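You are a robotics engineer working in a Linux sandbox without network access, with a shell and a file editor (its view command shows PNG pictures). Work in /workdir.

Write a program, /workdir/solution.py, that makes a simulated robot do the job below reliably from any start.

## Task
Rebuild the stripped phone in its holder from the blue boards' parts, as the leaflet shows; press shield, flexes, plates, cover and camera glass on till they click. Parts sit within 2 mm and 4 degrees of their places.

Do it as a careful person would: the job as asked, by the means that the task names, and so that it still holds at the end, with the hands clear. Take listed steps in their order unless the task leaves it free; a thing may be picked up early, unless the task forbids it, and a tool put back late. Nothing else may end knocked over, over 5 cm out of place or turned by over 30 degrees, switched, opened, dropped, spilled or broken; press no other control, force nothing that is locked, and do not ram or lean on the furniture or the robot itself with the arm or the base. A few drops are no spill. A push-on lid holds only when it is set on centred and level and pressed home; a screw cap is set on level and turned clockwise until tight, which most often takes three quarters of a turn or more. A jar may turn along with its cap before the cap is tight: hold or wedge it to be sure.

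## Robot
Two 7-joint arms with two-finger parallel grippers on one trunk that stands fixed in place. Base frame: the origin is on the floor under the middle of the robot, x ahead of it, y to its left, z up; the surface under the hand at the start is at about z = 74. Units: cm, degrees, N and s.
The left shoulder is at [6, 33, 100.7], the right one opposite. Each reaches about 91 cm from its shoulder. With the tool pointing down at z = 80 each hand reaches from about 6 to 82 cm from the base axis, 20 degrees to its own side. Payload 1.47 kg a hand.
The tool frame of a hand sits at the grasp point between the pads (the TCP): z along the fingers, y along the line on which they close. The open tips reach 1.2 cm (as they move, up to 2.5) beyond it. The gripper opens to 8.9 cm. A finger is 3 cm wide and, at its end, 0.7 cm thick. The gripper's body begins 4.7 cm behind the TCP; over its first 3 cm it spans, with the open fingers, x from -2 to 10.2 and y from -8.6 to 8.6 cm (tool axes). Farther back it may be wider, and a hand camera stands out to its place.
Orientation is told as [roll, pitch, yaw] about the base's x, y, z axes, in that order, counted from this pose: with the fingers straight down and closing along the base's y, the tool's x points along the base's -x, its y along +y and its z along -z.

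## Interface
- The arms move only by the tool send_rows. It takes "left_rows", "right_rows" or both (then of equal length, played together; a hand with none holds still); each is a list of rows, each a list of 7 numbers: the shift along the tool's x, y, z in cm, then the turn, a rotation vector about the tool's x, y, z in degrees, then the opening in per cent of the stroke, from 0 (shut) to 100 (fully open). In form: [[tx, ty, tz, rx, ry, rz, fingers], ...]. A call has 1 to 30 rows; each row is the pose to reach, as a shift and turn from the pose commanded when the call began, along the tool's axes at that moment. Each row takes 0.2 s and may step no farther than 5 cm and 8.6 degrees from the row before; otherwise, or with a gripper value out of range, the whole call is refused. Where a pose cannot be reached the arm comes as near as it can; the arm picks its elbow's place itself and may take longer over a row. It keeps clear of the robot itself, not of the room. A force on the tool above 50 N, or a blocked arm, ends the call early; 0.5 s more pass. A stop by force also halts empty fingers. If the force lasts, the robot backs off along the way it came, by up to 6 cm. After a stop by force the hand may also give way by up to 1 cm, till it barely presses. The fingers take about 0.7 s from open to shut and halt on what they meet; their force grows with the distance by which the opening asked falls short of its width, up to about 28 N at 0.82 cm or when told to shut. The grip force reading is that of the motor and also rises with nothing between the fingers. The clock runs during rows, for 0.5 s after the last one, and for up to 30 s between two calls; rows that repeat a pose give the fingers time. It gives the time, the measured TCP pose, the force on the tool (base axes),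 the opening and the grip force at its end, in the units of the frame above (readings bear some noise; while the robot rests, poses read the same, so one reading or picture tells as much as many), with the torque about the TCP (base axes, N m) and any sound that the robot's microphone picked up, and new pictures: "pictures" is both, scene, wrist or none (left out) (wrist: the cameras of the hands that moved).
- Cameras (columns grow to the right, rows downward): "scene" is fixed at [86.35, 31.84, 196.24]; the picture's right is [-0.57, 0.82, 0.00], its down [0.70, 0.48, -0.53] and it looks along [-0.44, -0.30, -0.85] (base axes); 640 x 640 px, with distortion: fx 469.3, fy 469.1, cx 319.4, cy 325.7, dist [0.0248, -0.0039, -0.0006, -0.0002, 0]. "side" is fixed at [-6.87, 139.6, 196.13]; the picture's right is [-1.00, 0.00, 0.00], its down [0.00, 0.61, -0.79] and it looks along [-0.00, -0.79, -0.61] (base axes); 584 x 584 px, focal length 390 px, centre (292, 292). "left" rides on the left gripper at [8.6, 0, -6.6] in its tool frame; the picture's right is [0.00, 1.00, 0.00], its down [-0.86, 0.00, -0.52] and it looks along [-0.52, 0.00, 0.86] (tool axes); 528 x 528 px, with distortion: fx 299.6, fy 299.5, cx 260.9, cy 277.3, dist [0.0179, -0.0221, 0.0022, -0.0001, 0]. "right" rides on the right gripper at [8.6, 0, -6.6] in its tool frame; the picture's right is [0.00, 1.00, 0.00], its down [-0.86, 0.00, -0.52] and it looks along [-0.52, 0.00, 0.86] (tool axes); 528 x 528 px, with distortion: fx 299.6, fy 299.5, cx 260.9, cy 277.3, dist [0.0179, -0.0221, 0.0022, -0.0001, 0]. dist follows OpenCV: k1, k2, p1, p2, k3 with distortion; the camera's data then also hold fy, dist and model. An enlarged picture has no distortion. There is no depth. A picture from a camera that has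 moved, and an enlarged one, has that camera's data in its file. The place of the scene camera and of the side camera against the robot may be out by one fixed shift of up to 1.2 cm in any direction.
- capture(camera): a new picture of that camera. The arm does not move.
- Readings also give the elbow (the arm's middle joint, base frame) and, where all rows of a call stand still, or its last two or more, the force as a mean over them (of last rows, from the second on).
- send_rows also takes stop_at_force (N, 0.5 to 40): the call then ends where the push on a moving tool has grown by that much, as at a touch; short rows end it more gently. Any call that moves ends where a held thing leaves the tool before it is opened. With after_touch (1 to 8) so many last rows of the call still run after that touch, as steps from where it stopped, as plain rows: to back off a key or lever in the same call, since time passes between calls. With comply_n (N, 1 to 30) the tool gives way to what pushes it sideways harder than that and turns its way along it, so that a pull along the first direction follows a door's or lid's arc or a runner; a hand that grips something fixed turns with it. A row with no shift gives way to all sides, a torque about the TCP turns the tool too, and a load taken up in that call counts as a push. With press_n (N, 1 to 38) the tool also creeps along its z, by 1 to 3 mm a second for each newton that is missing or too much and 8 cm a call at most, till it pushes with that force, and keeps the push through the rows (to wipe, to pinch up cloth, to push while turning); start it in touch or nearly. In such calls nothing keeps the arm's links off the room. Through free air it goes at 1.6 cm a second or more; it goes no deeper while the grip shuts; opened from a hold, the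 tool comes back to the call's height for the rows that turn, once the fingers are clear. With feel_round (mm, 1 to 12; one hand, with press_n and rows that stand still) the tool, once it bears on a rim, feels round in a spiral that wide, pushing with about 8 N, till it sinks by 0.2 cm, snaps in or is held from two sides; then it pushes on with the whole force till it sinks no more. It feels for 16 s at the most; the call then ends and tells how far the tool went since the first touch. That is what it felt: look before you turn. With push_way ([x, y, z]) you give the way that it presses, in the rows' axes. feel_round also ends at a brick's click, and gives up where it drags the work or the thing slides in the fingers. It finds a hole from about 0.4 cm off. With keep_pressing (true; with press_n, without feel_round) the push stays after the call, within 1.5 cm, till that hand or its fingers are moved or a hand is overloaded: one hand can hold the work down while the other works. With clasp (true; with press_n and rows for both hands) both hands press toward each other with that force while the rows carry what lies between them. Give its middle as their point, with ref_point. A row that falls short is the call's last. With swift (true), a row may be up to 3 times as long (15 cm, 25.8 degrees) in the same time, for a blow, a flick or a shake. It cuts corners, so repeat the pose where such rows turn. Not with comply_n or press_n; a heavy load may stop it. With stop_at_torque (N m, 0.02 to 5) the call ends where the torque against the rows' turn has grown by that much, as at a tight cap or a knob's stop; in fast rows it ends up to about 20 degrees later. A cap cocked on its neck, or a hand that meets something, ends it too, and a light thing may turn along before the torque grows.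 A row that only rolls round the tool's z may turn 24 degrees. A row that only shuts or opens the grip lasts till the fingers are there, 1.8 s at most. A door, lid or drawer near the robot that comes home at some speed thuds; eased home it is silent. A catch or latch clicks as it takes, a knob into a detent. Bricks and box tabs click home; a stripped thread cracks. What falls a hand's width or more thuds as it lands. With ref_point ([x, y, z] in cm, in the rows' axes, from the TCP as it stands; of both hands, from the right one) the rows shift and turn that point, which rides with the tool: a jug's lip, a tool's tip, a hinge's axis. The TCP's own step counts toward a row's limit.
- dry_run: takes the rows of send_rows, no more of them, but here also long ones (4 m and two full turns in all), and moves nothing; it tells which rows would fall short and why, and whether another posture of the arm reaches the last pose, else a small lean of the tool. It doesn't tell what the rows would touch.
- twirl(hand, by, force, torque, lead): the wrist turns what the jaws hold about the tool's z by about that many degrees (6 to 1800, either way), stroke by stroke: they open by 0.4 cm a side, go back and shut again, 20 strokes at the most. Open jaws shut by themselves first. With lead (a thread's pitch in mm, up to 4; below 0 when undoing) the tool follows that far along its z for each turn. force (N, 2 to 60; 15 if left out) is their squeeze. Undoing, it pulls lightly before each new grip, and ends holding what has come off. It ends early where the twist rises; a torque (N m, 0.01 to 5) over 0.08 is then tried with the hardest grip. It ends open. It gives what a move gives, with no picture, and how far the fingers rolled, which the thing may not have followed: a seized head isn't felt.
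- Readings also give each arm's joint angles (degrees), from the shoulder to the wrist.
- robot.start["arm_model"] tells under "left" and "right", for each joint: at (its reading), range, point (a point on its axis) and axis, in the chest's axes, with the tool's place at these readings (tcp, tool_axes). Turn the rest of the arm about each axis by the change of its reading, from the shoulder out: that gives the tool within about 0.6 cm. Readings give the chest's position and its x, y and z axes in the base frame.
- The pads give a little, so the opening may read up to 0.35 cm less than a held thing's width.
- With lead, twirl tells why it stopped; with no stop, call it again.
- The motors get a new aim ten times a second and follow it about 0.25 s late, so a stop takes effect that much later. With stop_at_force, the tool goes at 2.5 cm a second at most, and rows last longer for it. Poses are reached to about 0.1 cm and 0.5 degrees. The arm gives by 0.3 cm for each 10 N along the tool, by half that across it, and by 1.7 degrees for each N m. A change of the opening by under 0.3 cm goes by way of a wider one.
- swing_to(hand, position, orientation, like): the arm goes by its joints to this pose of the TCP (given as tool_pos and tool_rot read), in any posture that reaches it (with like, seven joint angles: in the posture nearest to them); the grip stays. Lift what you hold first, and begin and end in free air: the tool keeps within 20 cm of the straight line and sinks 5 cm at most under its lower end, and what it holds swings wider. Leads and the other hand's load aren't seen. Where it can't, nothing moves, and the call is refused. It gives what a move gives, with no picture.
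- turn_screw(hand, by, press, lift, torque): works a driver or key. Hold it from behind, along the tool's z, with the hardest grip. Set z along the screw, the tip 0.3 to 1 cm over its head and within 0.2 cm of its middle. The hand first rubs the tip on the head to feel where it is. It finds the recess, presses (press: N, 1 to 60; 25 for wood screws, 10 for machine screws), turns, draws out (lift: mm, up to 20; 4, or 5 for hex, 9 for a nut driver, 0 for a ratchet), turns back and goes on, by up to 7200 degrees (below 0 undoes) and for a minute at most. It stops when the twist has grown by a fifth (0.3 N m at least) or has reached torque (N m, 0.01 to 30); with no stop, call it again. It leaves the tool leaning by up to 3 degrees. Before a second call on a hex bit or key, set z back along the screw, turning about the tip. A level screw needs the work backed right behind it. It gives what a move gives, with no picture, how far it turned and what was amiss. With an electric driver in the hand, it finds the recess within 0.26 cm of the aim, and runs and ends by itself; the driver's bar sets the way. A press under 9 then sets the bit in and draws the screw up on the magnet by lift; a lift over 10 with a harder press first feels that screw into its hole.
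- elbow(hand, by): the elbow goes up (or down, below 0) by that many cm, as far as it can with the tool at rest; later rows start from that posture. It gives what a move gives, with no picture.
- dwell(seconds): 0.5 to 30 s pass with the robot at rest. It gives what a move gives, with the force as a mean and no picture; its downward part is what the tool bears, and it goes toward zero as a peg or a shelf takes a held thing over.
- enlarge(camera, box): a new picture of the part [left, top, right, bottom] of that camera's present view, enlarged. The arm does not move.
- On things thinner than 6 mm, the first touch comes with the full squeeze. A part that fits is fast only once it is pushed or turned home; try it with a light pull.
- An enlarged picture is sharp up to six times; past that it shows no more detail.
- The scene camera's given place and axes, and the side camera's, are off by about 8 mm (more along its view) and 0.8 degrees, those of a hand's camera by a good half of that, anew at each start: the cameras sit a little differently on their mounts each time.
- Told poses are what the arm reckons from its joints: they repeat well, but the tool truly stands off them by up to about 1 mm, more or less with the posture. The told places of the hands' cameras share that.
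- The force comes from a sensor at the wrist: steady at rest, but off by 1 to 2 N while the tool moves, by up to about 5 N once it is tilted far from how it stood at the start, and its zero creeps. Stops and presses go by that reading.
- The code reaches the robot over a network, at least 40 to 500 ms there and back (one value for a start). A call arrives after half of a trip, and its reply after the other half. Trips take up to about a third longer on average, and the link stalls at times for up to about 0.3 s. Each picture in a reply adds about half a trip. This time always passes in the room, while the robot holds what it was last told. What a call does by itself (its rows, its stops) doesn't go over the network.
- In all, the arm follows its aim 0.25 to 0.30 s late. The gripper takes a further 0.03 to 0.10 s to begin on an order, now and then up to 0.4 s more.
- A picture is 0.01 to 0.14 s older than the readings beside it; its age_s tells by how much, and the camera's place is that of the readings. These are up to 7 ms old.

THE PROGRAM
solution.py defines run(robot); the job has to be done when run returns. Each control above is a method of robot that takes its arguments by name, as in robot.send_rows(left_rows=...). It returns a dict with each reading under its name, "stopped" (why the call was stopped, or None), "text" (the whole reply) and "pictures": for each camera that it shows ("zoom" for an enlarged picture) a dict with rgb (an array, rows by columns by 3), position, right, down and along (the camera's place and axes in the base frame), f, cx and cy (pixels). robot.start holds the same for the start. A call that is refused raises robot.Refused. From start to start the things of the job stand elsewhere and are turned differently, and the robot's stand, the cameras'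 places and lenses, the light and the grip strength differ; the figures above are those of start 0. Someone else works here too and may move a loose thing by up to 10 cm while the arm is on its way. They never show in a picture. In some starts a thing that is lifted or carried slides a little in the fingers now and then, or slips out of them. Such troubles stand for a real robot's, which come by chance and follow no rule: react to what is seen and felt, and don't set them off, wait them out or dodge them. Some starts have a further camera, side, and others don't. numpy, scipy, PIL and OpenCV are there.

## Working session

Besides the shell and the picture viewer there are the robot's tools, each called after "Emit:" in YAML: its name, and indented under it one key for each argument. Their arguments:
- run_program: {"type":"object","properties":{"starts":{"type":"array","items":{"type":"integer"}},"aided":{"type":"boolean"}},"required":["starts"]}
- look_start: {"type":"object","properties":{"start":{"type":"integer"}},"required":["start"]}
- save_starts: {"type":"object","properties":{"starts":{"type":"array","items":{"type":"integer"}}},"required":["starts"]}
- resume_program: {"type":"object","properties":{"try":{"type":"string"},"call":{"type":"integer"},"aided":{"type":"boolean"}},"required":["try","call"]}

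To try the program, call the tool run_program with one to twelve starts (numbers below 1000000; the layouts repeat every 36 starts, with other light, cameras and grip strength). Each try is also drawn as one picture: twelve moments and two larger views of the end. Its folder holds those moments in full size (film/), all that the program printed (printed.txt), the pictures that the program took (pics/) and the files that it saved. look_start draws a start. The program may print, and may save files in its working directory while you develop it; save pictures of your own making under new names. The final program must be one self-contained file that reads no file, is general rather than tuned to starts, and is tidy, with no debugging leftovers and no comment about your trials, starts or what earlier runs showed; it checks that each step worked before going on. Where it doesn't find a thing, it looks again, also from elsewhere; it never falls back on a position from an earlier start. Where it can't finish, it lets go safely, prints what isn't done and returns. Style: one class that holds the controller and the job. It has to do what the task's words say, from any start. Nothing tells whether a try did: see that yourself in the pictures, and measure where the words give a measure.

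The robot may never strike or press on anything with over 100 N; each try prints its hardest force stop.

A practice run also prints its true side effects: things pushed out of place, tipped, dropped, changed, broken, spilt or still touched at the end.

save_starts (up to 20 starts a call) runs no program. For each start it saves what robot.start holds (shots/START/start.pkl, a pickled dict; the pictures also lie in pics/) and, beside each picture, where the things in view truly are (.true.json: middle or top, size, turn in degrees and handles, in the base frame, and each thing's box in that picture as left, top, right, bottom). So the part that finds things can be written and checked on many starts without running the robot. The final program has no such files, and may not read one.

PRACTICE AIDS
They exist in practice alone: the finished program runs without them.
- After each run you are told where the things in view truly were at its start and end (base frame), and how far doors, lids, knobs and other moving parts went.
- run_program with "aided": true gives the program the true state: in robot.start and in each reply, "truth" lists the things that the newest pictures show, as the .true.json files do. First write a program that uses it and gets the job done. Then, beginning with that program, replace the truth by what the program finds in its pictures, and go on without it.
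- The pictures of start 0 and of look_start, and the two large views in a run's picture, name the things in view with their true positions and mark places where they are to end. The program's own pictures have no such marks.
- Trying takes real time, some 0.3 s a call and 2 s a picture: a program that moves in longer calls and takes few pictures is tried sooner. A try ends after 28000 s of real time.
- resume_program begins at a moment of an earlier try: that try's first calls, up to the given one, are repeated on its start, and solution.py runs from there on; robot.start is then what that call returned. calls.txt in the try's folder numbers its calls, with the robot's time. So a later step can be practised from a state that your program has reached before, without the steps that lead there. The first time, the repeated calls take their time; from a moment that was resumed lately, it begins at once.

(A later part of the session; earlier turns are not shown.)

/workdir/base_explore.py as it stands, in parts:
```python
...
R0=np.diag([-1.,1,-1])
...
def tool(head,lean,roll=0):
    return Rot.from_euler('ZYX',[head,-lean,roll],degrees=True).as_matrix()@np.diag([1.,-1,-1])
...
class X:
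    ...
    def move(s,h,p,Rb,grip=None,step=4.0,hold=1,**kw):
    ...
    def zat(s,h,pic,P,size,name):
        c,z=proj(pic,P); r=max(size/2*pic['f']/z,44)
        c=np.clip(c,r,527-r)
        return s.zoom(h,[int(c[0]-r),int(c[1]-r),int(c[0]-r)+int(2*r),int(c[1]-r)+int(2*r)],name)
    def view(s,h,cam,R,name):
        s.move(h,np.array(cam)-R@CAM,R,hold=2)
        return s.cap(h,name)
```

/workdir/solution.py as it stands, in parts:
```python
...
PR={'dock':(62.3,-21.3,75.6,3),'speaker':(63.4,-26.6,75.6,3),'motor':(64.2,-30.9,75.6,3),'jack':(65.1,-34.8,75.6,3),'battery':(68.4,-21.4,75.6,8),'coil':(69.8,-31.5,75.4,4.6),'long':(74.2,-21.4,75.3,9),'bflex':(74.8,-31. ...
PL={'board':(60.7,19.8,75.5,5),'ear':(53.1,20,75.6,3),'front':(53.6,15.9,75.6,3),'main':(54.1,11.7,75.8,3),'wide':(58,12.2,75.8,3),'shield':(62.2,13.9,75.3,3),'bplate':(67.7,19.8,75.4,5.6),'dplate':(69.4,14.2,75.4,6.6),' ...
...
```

View /workdir/tmp/a.png

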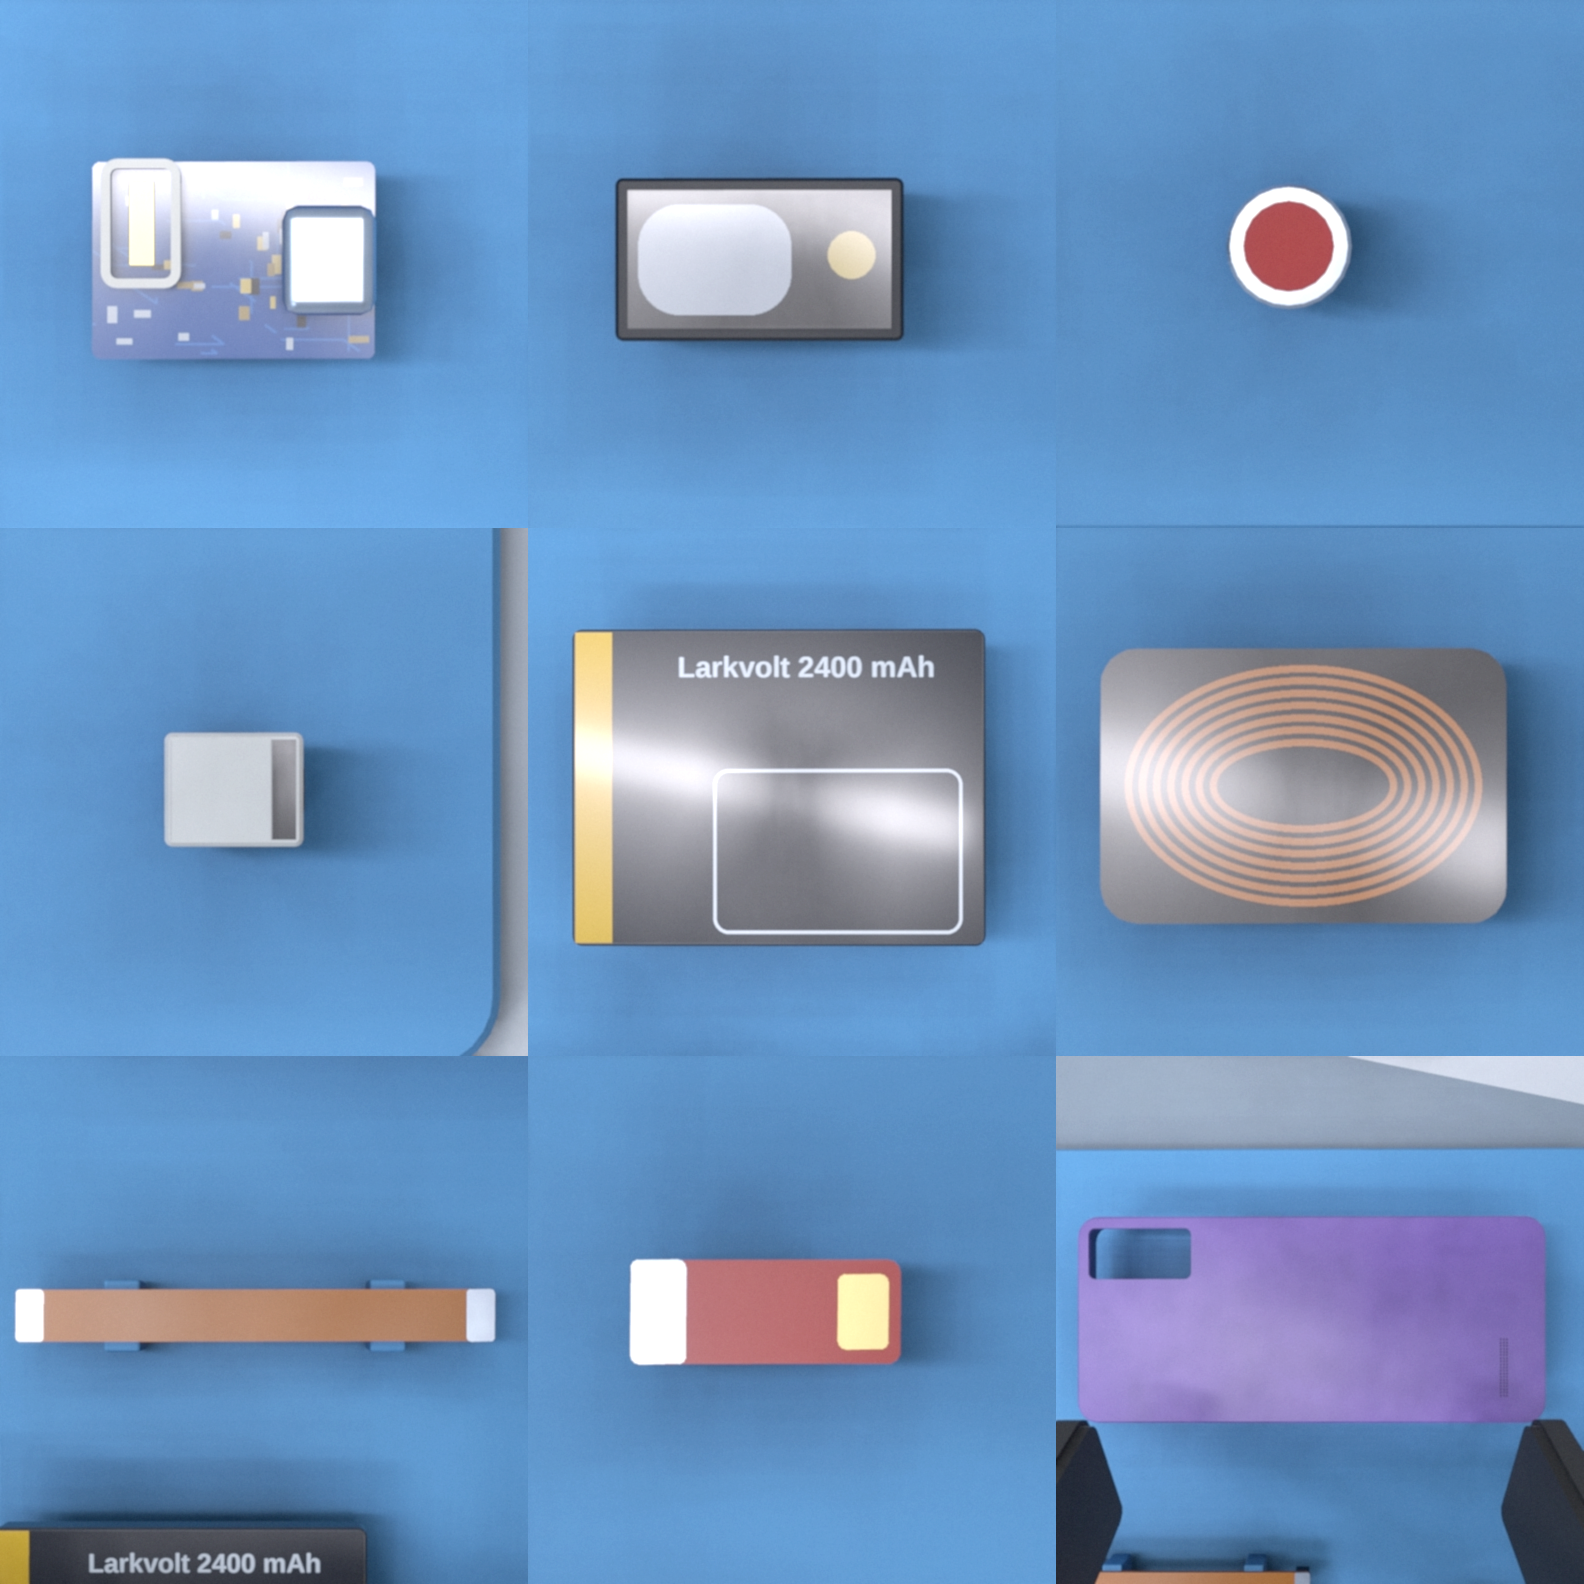

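View /workdir/tmp/b.png

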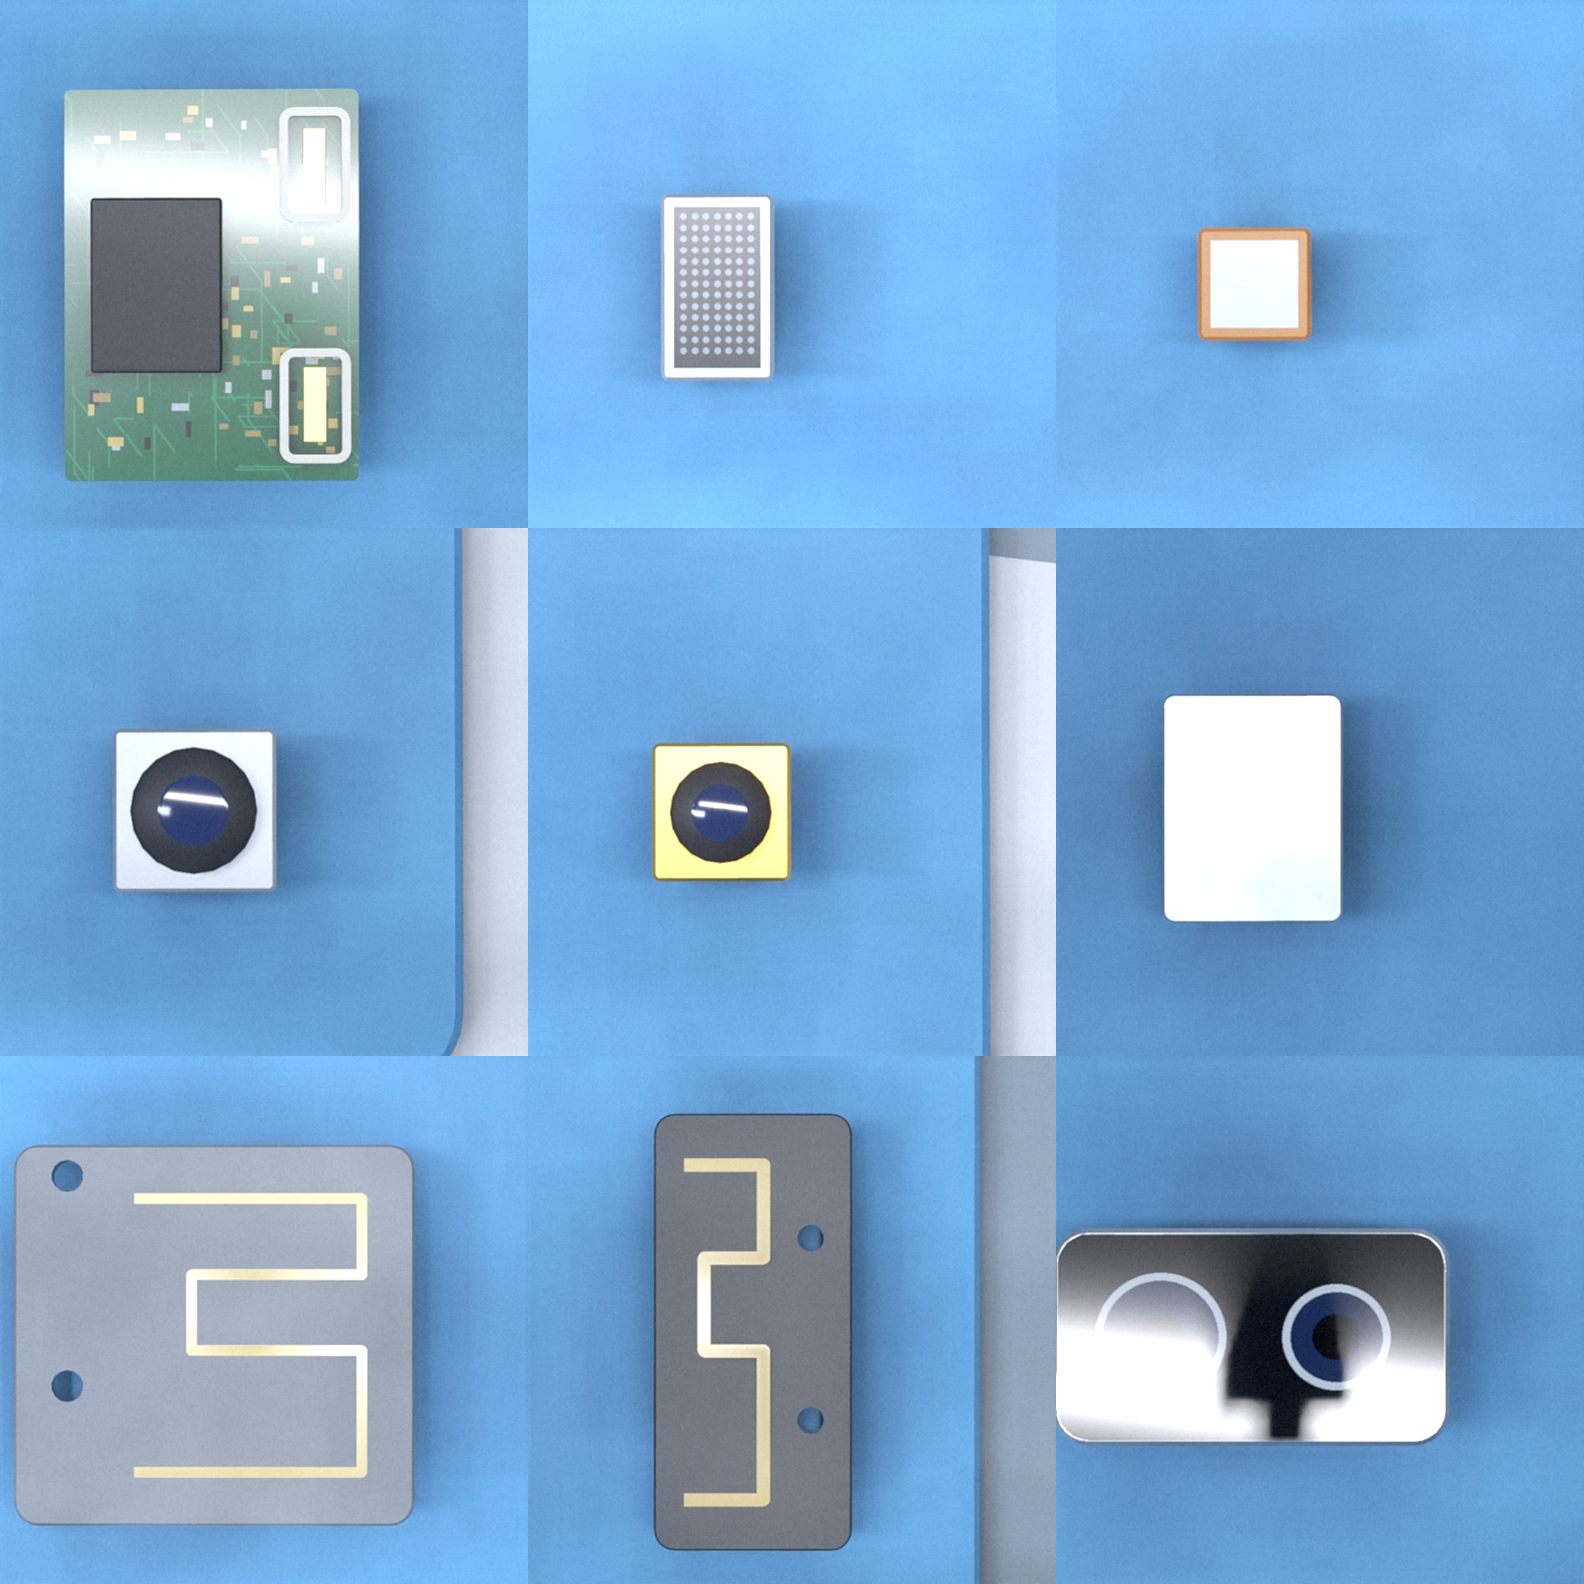

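```bash
cd /workdir; cp solution.py ex_top.py; cat base_explore.py > solution.py; sed -n '/^PR=/,/^PL=/p' ex_top.py >> solution.py; cat >> solution.py <<'EOF'
def run(robot):
    x=X(robot)
    def obl(h,p,hd,name,sz,dist=17,el=28,lean=-25):
        R=tool(180+hd,lean)
        d=np.array([np.cos(np.radians(hd))*np.cos(np.radians(el)),np.sin(np.radians(hd))*np.cos(np.radians(el)),-np.sin(np.radians(el))])
        pic=x.view(h,np.array(p[:3])-dist*d,R,name+'_ob')
        x.zat(h,pic,np.array(p[:3])-[0,0,.3],sz,name+'_obz')
        return pic
    for n,p in PR.items(): obl('right',p,12,n,max(p[3],4),dist=20 if n!='cover' else 24)
    for j,y in enumerate((-6.5,-1.5,3.5)): obl('right',(74,y,75.6),0,f'ph{j}',6,dist=20)
    x.move('right',[45,-35,100],tool(180,0))
    x.move('left',[45,20,100],tool(187,0))
    for n,p in PL.items(): obl('left',p,7,n,max(p[3],4),dist=20)
EOF
```

```text
(no output)
```

Emit:
run_program:
  starts: [0]

```text
start 0: the program ran to its end; ended at 51 s after 65 calls; force stops 0; side effects: none; picture: runs/008_start0/film.png
truly, at the start (base frame, cm): green main board middle [60.7, 19.8, 75.5], turned -83.0 degrees; blue dock board middle [62.3, -21.3, 75.5], turned -78.0 degrees; ear speaker middle [53.1, 20.0, 75.5], turned -83.0 degrees; front camera middle [53.6, 15.9, 75.6], turned -83.0 degrees; main camera middle [54.1, 11.7, 75.7], turned -83.0 degrees; wide camera middle [58.0, 12.2, 75.7], turned -83.0 degrees; speaker box middle [63.4, -26.6, 75.6], turned -78.0 degrees; coin motor middle [64.2, -30.9, 75.5], turned -78.0 degrees; headphone jack middle [65.1, -34.8, 75.6], turned -78.0 degrees; slim battery middle [68.4, -21.4, 75.5], turned -78.0 degrees; charging coil middle [69.8, -31.5, 75.4], turned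 -78.0 degrees; chip shield middle [62.2, 13.9, 75.3], turned -83.0 degrees; long flex middle [74.2, -21.4, 75.2], turned -78.0 degrees; battery flex middle [74.8, -31.1, 75.2], turned -78.0 degrees; board cover plate middle [67.7, 19.8, 75.4], turned -83.0 degrees; dock cover plate middle [69.4, 14.2, 75.4], turned -83.0 degrees
truly, at the end (base frame, cm): green main board middle [60.7, 19.8, 75.5], turned -83.0 degrees; blue dock board middle [62.3, -21.3, 75.5], turned -78.0 degrees; ear speaker middle [53.1, 20.0, 75.5], turned -83.0 degrees; speaker box middle [63.4, -26.6, 75.6], turned -78.0 degrees; coin motor middle [64.2, -30.9, 75.5], turned -78.0 degrees; headphone jack middle [65.1, -34.8, 75.6], turned -78.0 degrees; slim battery middle [68.4, -21.4, 75.5], turned -78.0 degrees; charging coil middle [69.8, -31.5, 75.4], turned -78.0 degrees; chip shield middle [62.2, 13.9, 75.3], turned -83.0 degrees; long flex middle [74.2, -21.4, 75.2], turned -78.0 degrees; battery flex middle [74.8, -31.1, 75.2], turned -78.0 degrees; board cover plate middle [67.7, 19.8, 75.4], turned -83.0 degrees; dock cover plate middle [69.4, 14.2, 75.4], turned -83.0 degrees; purple back cover middle [83.1, -23.7, 75.8], turned -78.0 degrees; camera glass middle [75.4, 18.5, 75.5], turned -83.0 degrees; small blue parts board middle [65.0, 17.3, 74.6], turned -83.0 degrees
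.7 [131.0, -41.5, -129.5, 111.5, -57.0, 24.3, -155.4] []
move right [ 72.72 -25.91  84.92] err [ 0.01  0.05 -0.03] [ 0. -0. -0.] F [-0.1, -0.2, 0.4] gap 8.88 0.1 None 19.9 [143.3, -45.8, -130.0, 98.5, -54.9, 32.7, -152.8] []
move right [66.92 -6.5  82.64] err [-0.02  0.02 -0.03] [ 0.  -0.   0.1] F [0.0, 0.0, 0.0] gap 8.88 0.0 None 22.7 [165.2, -47.8, -129.5, 96.9, -71.5, 44.1, -110.2] []
move right [66.92 -1.5  82.64] err [-0.02  0.02 -0.03] [ 0.  -0.1  0.1] F [0.3, -0.2, 0.0] gap 8.88 0.0 None 24.8 [170.9, -53.2, -126.8, 89.9, -74.3, 50.3, -107.8] []
move right [66.92  3.5  82.64] err [ 0.01 -0.02 -0.  ] [ 0.  -0.1  0.1] F [0.2, 0.0, 0.0] gap 8.88 0.1 None 26.8 [175.3, -62.1, -119.3, 81.1, -81.3, 59.7, -106.3] []
move right [ 45. -35. 100.] err [0.02 0.03 0.02] [ 0.2 -0.1  0.2] F [0.2, 0.0, -0.2] gap 8.88 0.0 None 30.7 [84.1, -55.1, -61.9, 124.4, -46.3, 89.5, -142.9] []
move left [ 45.  20. 100.] err [-0.02 -0.02 -0.01] [ 0.1 -0.1 -0.2] F [0.0, 0.0, 0.2] gap 8.88 0.0 None 32.1 [36.5, -12.9, -16.5, 124.6, -4.0, 67.9, -151.3] []
move left [53.68 18.94 82.54] err [ 0.02  0.03 -0.  ] [-0.1 -0.  -0.1] F [0.7, -0.2, 0.8] gap 8.88 0.0 None 34.2 [34.9, 10.3, -19.9, 139.5, -37.8, 9.7, -120.9] []
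move left [46.08 19.14 82.64] err [ 0.03  0.02 -0.  ] [-0.1  0.1 -0. ] F [1.1, -0.4, 0.4] gap 8.88 0.1 None 36.2 [39.4, -1.2, -23.2, 151.3, -56.4, 11.9, -103.2] []
move left [46.58 15.04 82.64] err [ 0.07 -0.05 -0.02] [-0.1 -0.  -0.1] F [0.6, 0.1, 0.8] gap 8.88 0.1 None 38.3 [42.4, 2.2, -19.5, 147.0, -52.3, 14.4, -100.8] []
move left [47.08 10.84 82.84] err [-0.01  0.01  0.03] [-0.1 -0.  -0.1] F [0.7, 0.1, 0.6] gap 8.88 0.0 None 40.3 [44.9, 5.4, -15.9, 142.2, -47.8, 17.6, -99.7] []
move left [50.98 11.34 82.84] err [0.   0.   0.06] [-0.1 -0.  -0.1] F [1.1, -0.3, 0.3] gap 8.88 0.0 None 42.1 [41.6, 10.3, -15.5, 136.8, -42.0, 16.2, -107.3] []
move left [55.18 13.04 82.34] err [0.04 0.02 0.01] [-0.1 -0.  -0.1] F [0.9, -0.2, 0.7] gap 8.88 0.2 None 44.1 [39.1, 15.7, -17.0, 131.7, -34.4, 13.8, -117.4] []
move left [60.68 18.94 82.44] err [0.04 0.02 0.05] [-0.1 -0.  -0.1] F [1.2, -0.5, 0.6] gap 8.88 0.1 None 46.3 [25.5, 19.7, -11.5, 126.4, -26.0, 12.2, -133.3] []
move left [62.38 13.34 82.44] err [ 0.02 -0.04  0.01] [-0.1 -0.  -0.1] F [0.8, -0.2, 0.6] gap 8.88 0.0 None 48.4 [29.6, 24.7, -10.0, 118.0, -25.8, 17.0, -128.4] []
move left [68.38 17.64 82.64] err [0.   0.02 0.02] [-0.1 -0.  -0.1] F [0.7, 0.1, 0.6] gap 8.88 0.0 None 50.5 [18.9, 30.7, -4.8, 108.1, -20.7, 19.1, -139.6] []
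```

```bash
cd /workdir; python3 - <<'EOF'
import pickle,cv2,numpy as np,glob
def L(n,a=90,b=440):
    im=pickle.load(open(f'runs/008_start0/{n}_obz.pkl','rb'))['rgb'][::-1,::-1,::-1][a:b]
    return np.clip(255*(im/200.)**0.7,0,255).astype('u1')
R=['dock','speaker','motor','jack','battery','coil','long','bflex','cover','ph2','ph1','ph0']
Lf=['board','ear','front','main','wide','shield','bplate','dplate','glass']
g=lambda ns: np.vstack([np.hstack([L(n) for n in ns[i*3:i*3+3]]) for i in range(len(ns)//3)])
cv2.imwrite('tmp/a.png',g(R)); cv2.imwrite('tmp/b.png',g(Lf))
EOF
```

```text
(no output)
```

View /workdir/tmp/a.png

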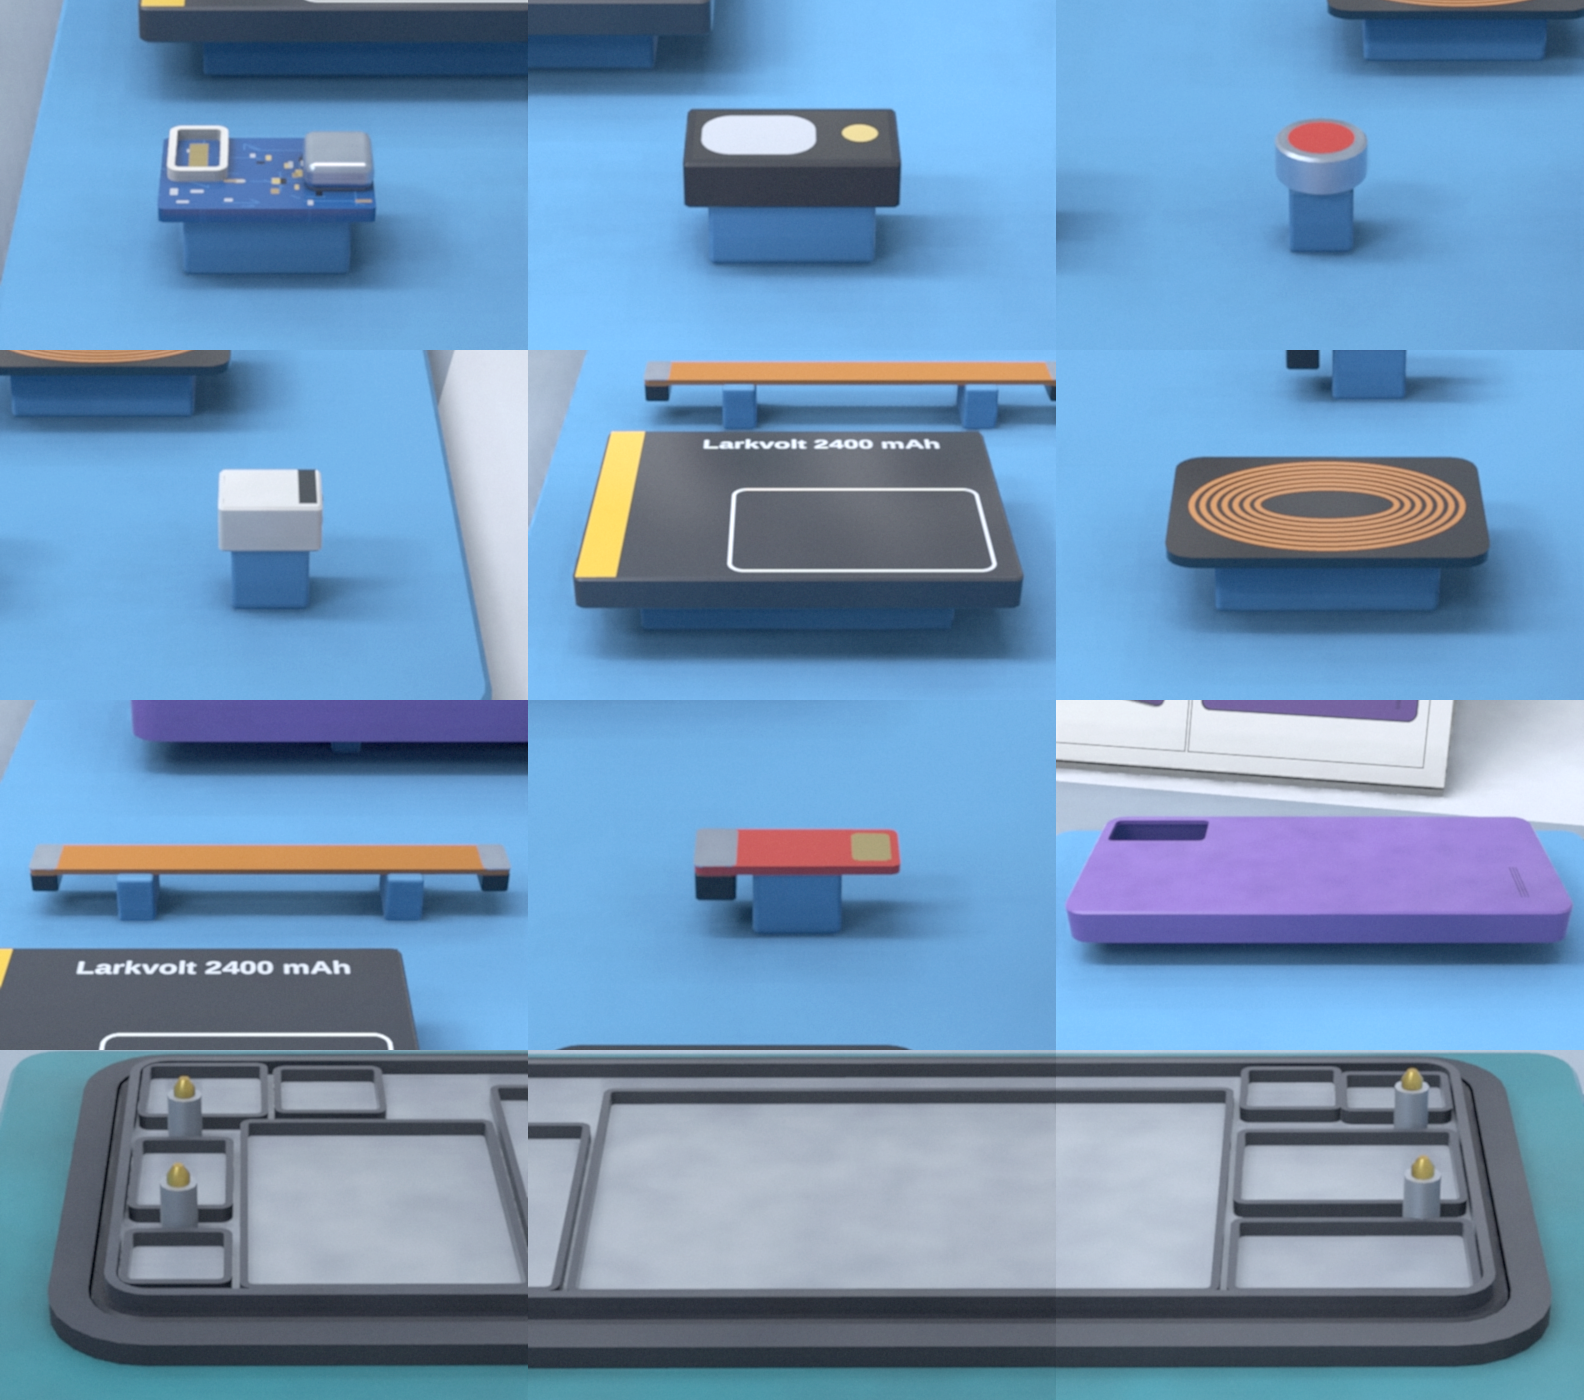

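View /workdir/tmp/b.png

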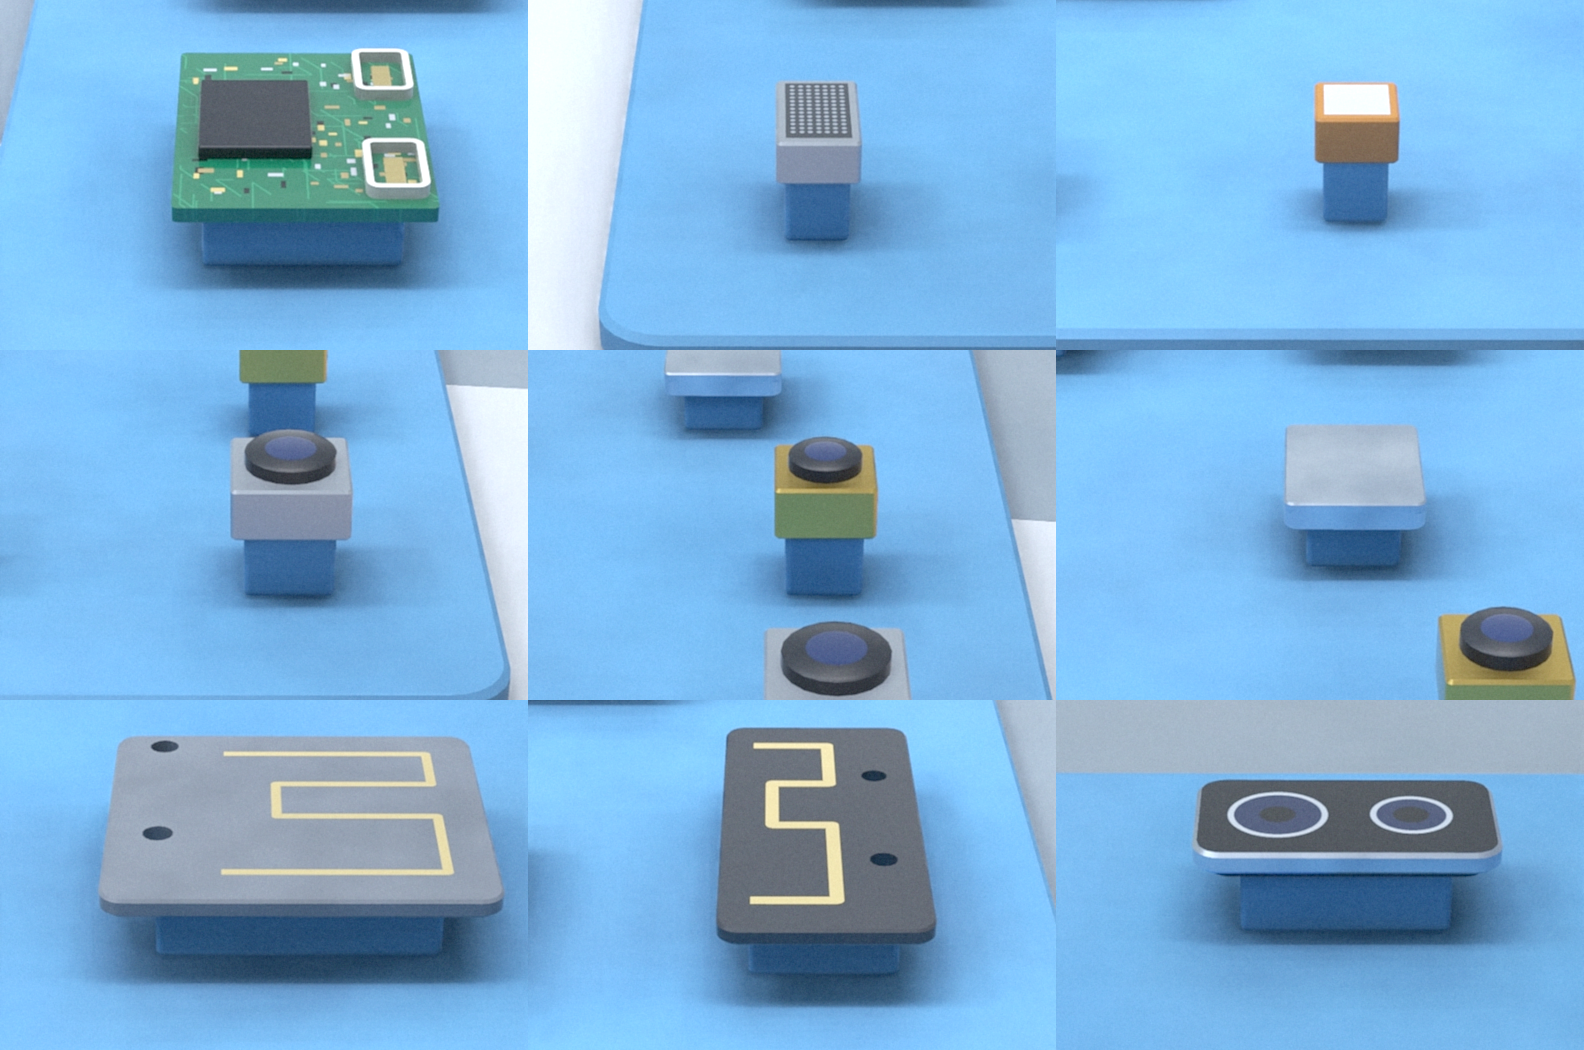

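```bash
cd /workdir
cat > vis0.py <<'EOF'
import numpy as np, cv2, pickle
from scipy.spatial.transform import Rotation as Rot
def load(r,n): return pickle.load(open(f'runs/{r}/{n}.pkl','rb'))
class View:
    def __init__(s,pic,fix=np.zeros(6)):
        s.pic=pic; s.rgb=pic['rgb']; s.img=np.sqrt(s.rgb.astype('f4')/255)
        R=np.stack([pic['right'],pic['down'],pic['along']],1).astype(float)
        s.R0=Rot.from_matrix(R).as_matrix(); s.p0=np.array(pic['position'],float); s.set(fix)
        s.f=np.array([pic['f'],pic.get('fy',pic['f'])]); s.c=np.array([pic['cx'],pic['cy']]); s.k=np.array(pic.get('dist',[0]*5),float)
    def set(s,fix):
        s.R=s.R0@Rot.from_rotvec(fix[3:],degrees=True).as_matrix(); s.p=s.p0+s.R0@fix[:3]
    def px(s,P):
        q=(np.asarray(P,float)-s.p)@s.R; x=q[...,0]/q[...,2]; y=q[...,1]/q[...,2]
        k1,k2,p1,p2,k3=s.k; r=x*x+y*y; g=1+r*(k1+r*(k2+r*k3))
        return np.stack([x*g+2*p1*x*y+p2*(r+2*x*x),y*g+p1*(r+2*y*y)+2*p2*x*y],-1)*s.f+s.c
def rectify(v,c,yaw,w,h,res):
    us=np.arange(-w/2,w/2,1/res); vs=np.arange(h/2,-h/2,-1/res); U,V=np.meshgrid(us,vs); a=np.radians(yaw)
    P=np.stack([c[0]+U*np.cos(a)-V*np.sin(a),c[1]+U*np.sin(a)+V*np.cos(a),c[2]+0*U],-1)
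    q=v.px(P).astype('f4'); return cv2.remap(v.rgb,q[...,0],q[...,1],cv2.INTER_CUBIC)
def grid(im,w,h,res,step=1):
    im=np.ascontiguousarray(im[...,::-1])
    for u in np.arange(np.ceil(-w/2),w/2,step):
        x=int((u+w/2)*res); cv2.putText(im,f'{u:g}',(x+2,12),0,.45,(0,255,255),1)
        for v in np.arange(np.ceil(-h/2),h/2,step): cv2.drawMarker(im,(x,int((h/2-v)*res)),(0,0,255),cv2.MARKER_CROSS,7)
    for v in np.arange(np.ceil(-h/2),h/2,step): cv2.putText(im,f'{v:g}',(2,int((h/2-v)*res)),0,.45,(0,255,255),1)
    return im
EOF
python3 - <<'EOF'
from vis0 import *
vs=[View(load('006_start0',f'phone{k}_all')) for k in range(4)]
# height at which the two lateral views agree
for z in np.arange(74.8,76.3,0.2):
    a=[rectify(v,(74,-1.5,z),-90,8,5,50)[...,1].astype('f4') for v in vs[:2]]
    print(round(z,2),cv2.phaseCorrelate(a[0],a[1],cv2.createHanningWindow(a[0].shape[::-1],cv2.CV_32F)))
EOF
```

```text
74.8 ((-40.451727042809296, 2.818834023924566), 0.29303554916381835)
75.0 ((-34.974127699986724, 1.9500104855837463), 0.3464054333496094)
75.2 ((-28.91230172885389, 1.3245986094785565), 0.3726550099182129)
75.4 ((-22.812839432680676, 2.6456408187898575), 0.4268127926635742)
75.6 ((-19.725413156198783, 1.3073241562012043), 0.29968290824890137)
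75.8 ((-11.782521760934458, 1.298166909740715), 0.4386874223327637)
76.0 ((-3.8820281657892792, 1.4257170838436366), 0.46410718536376955)
76.2 ((2.137795930342037, 1.374701526210103), 0.5102335321044922)
```

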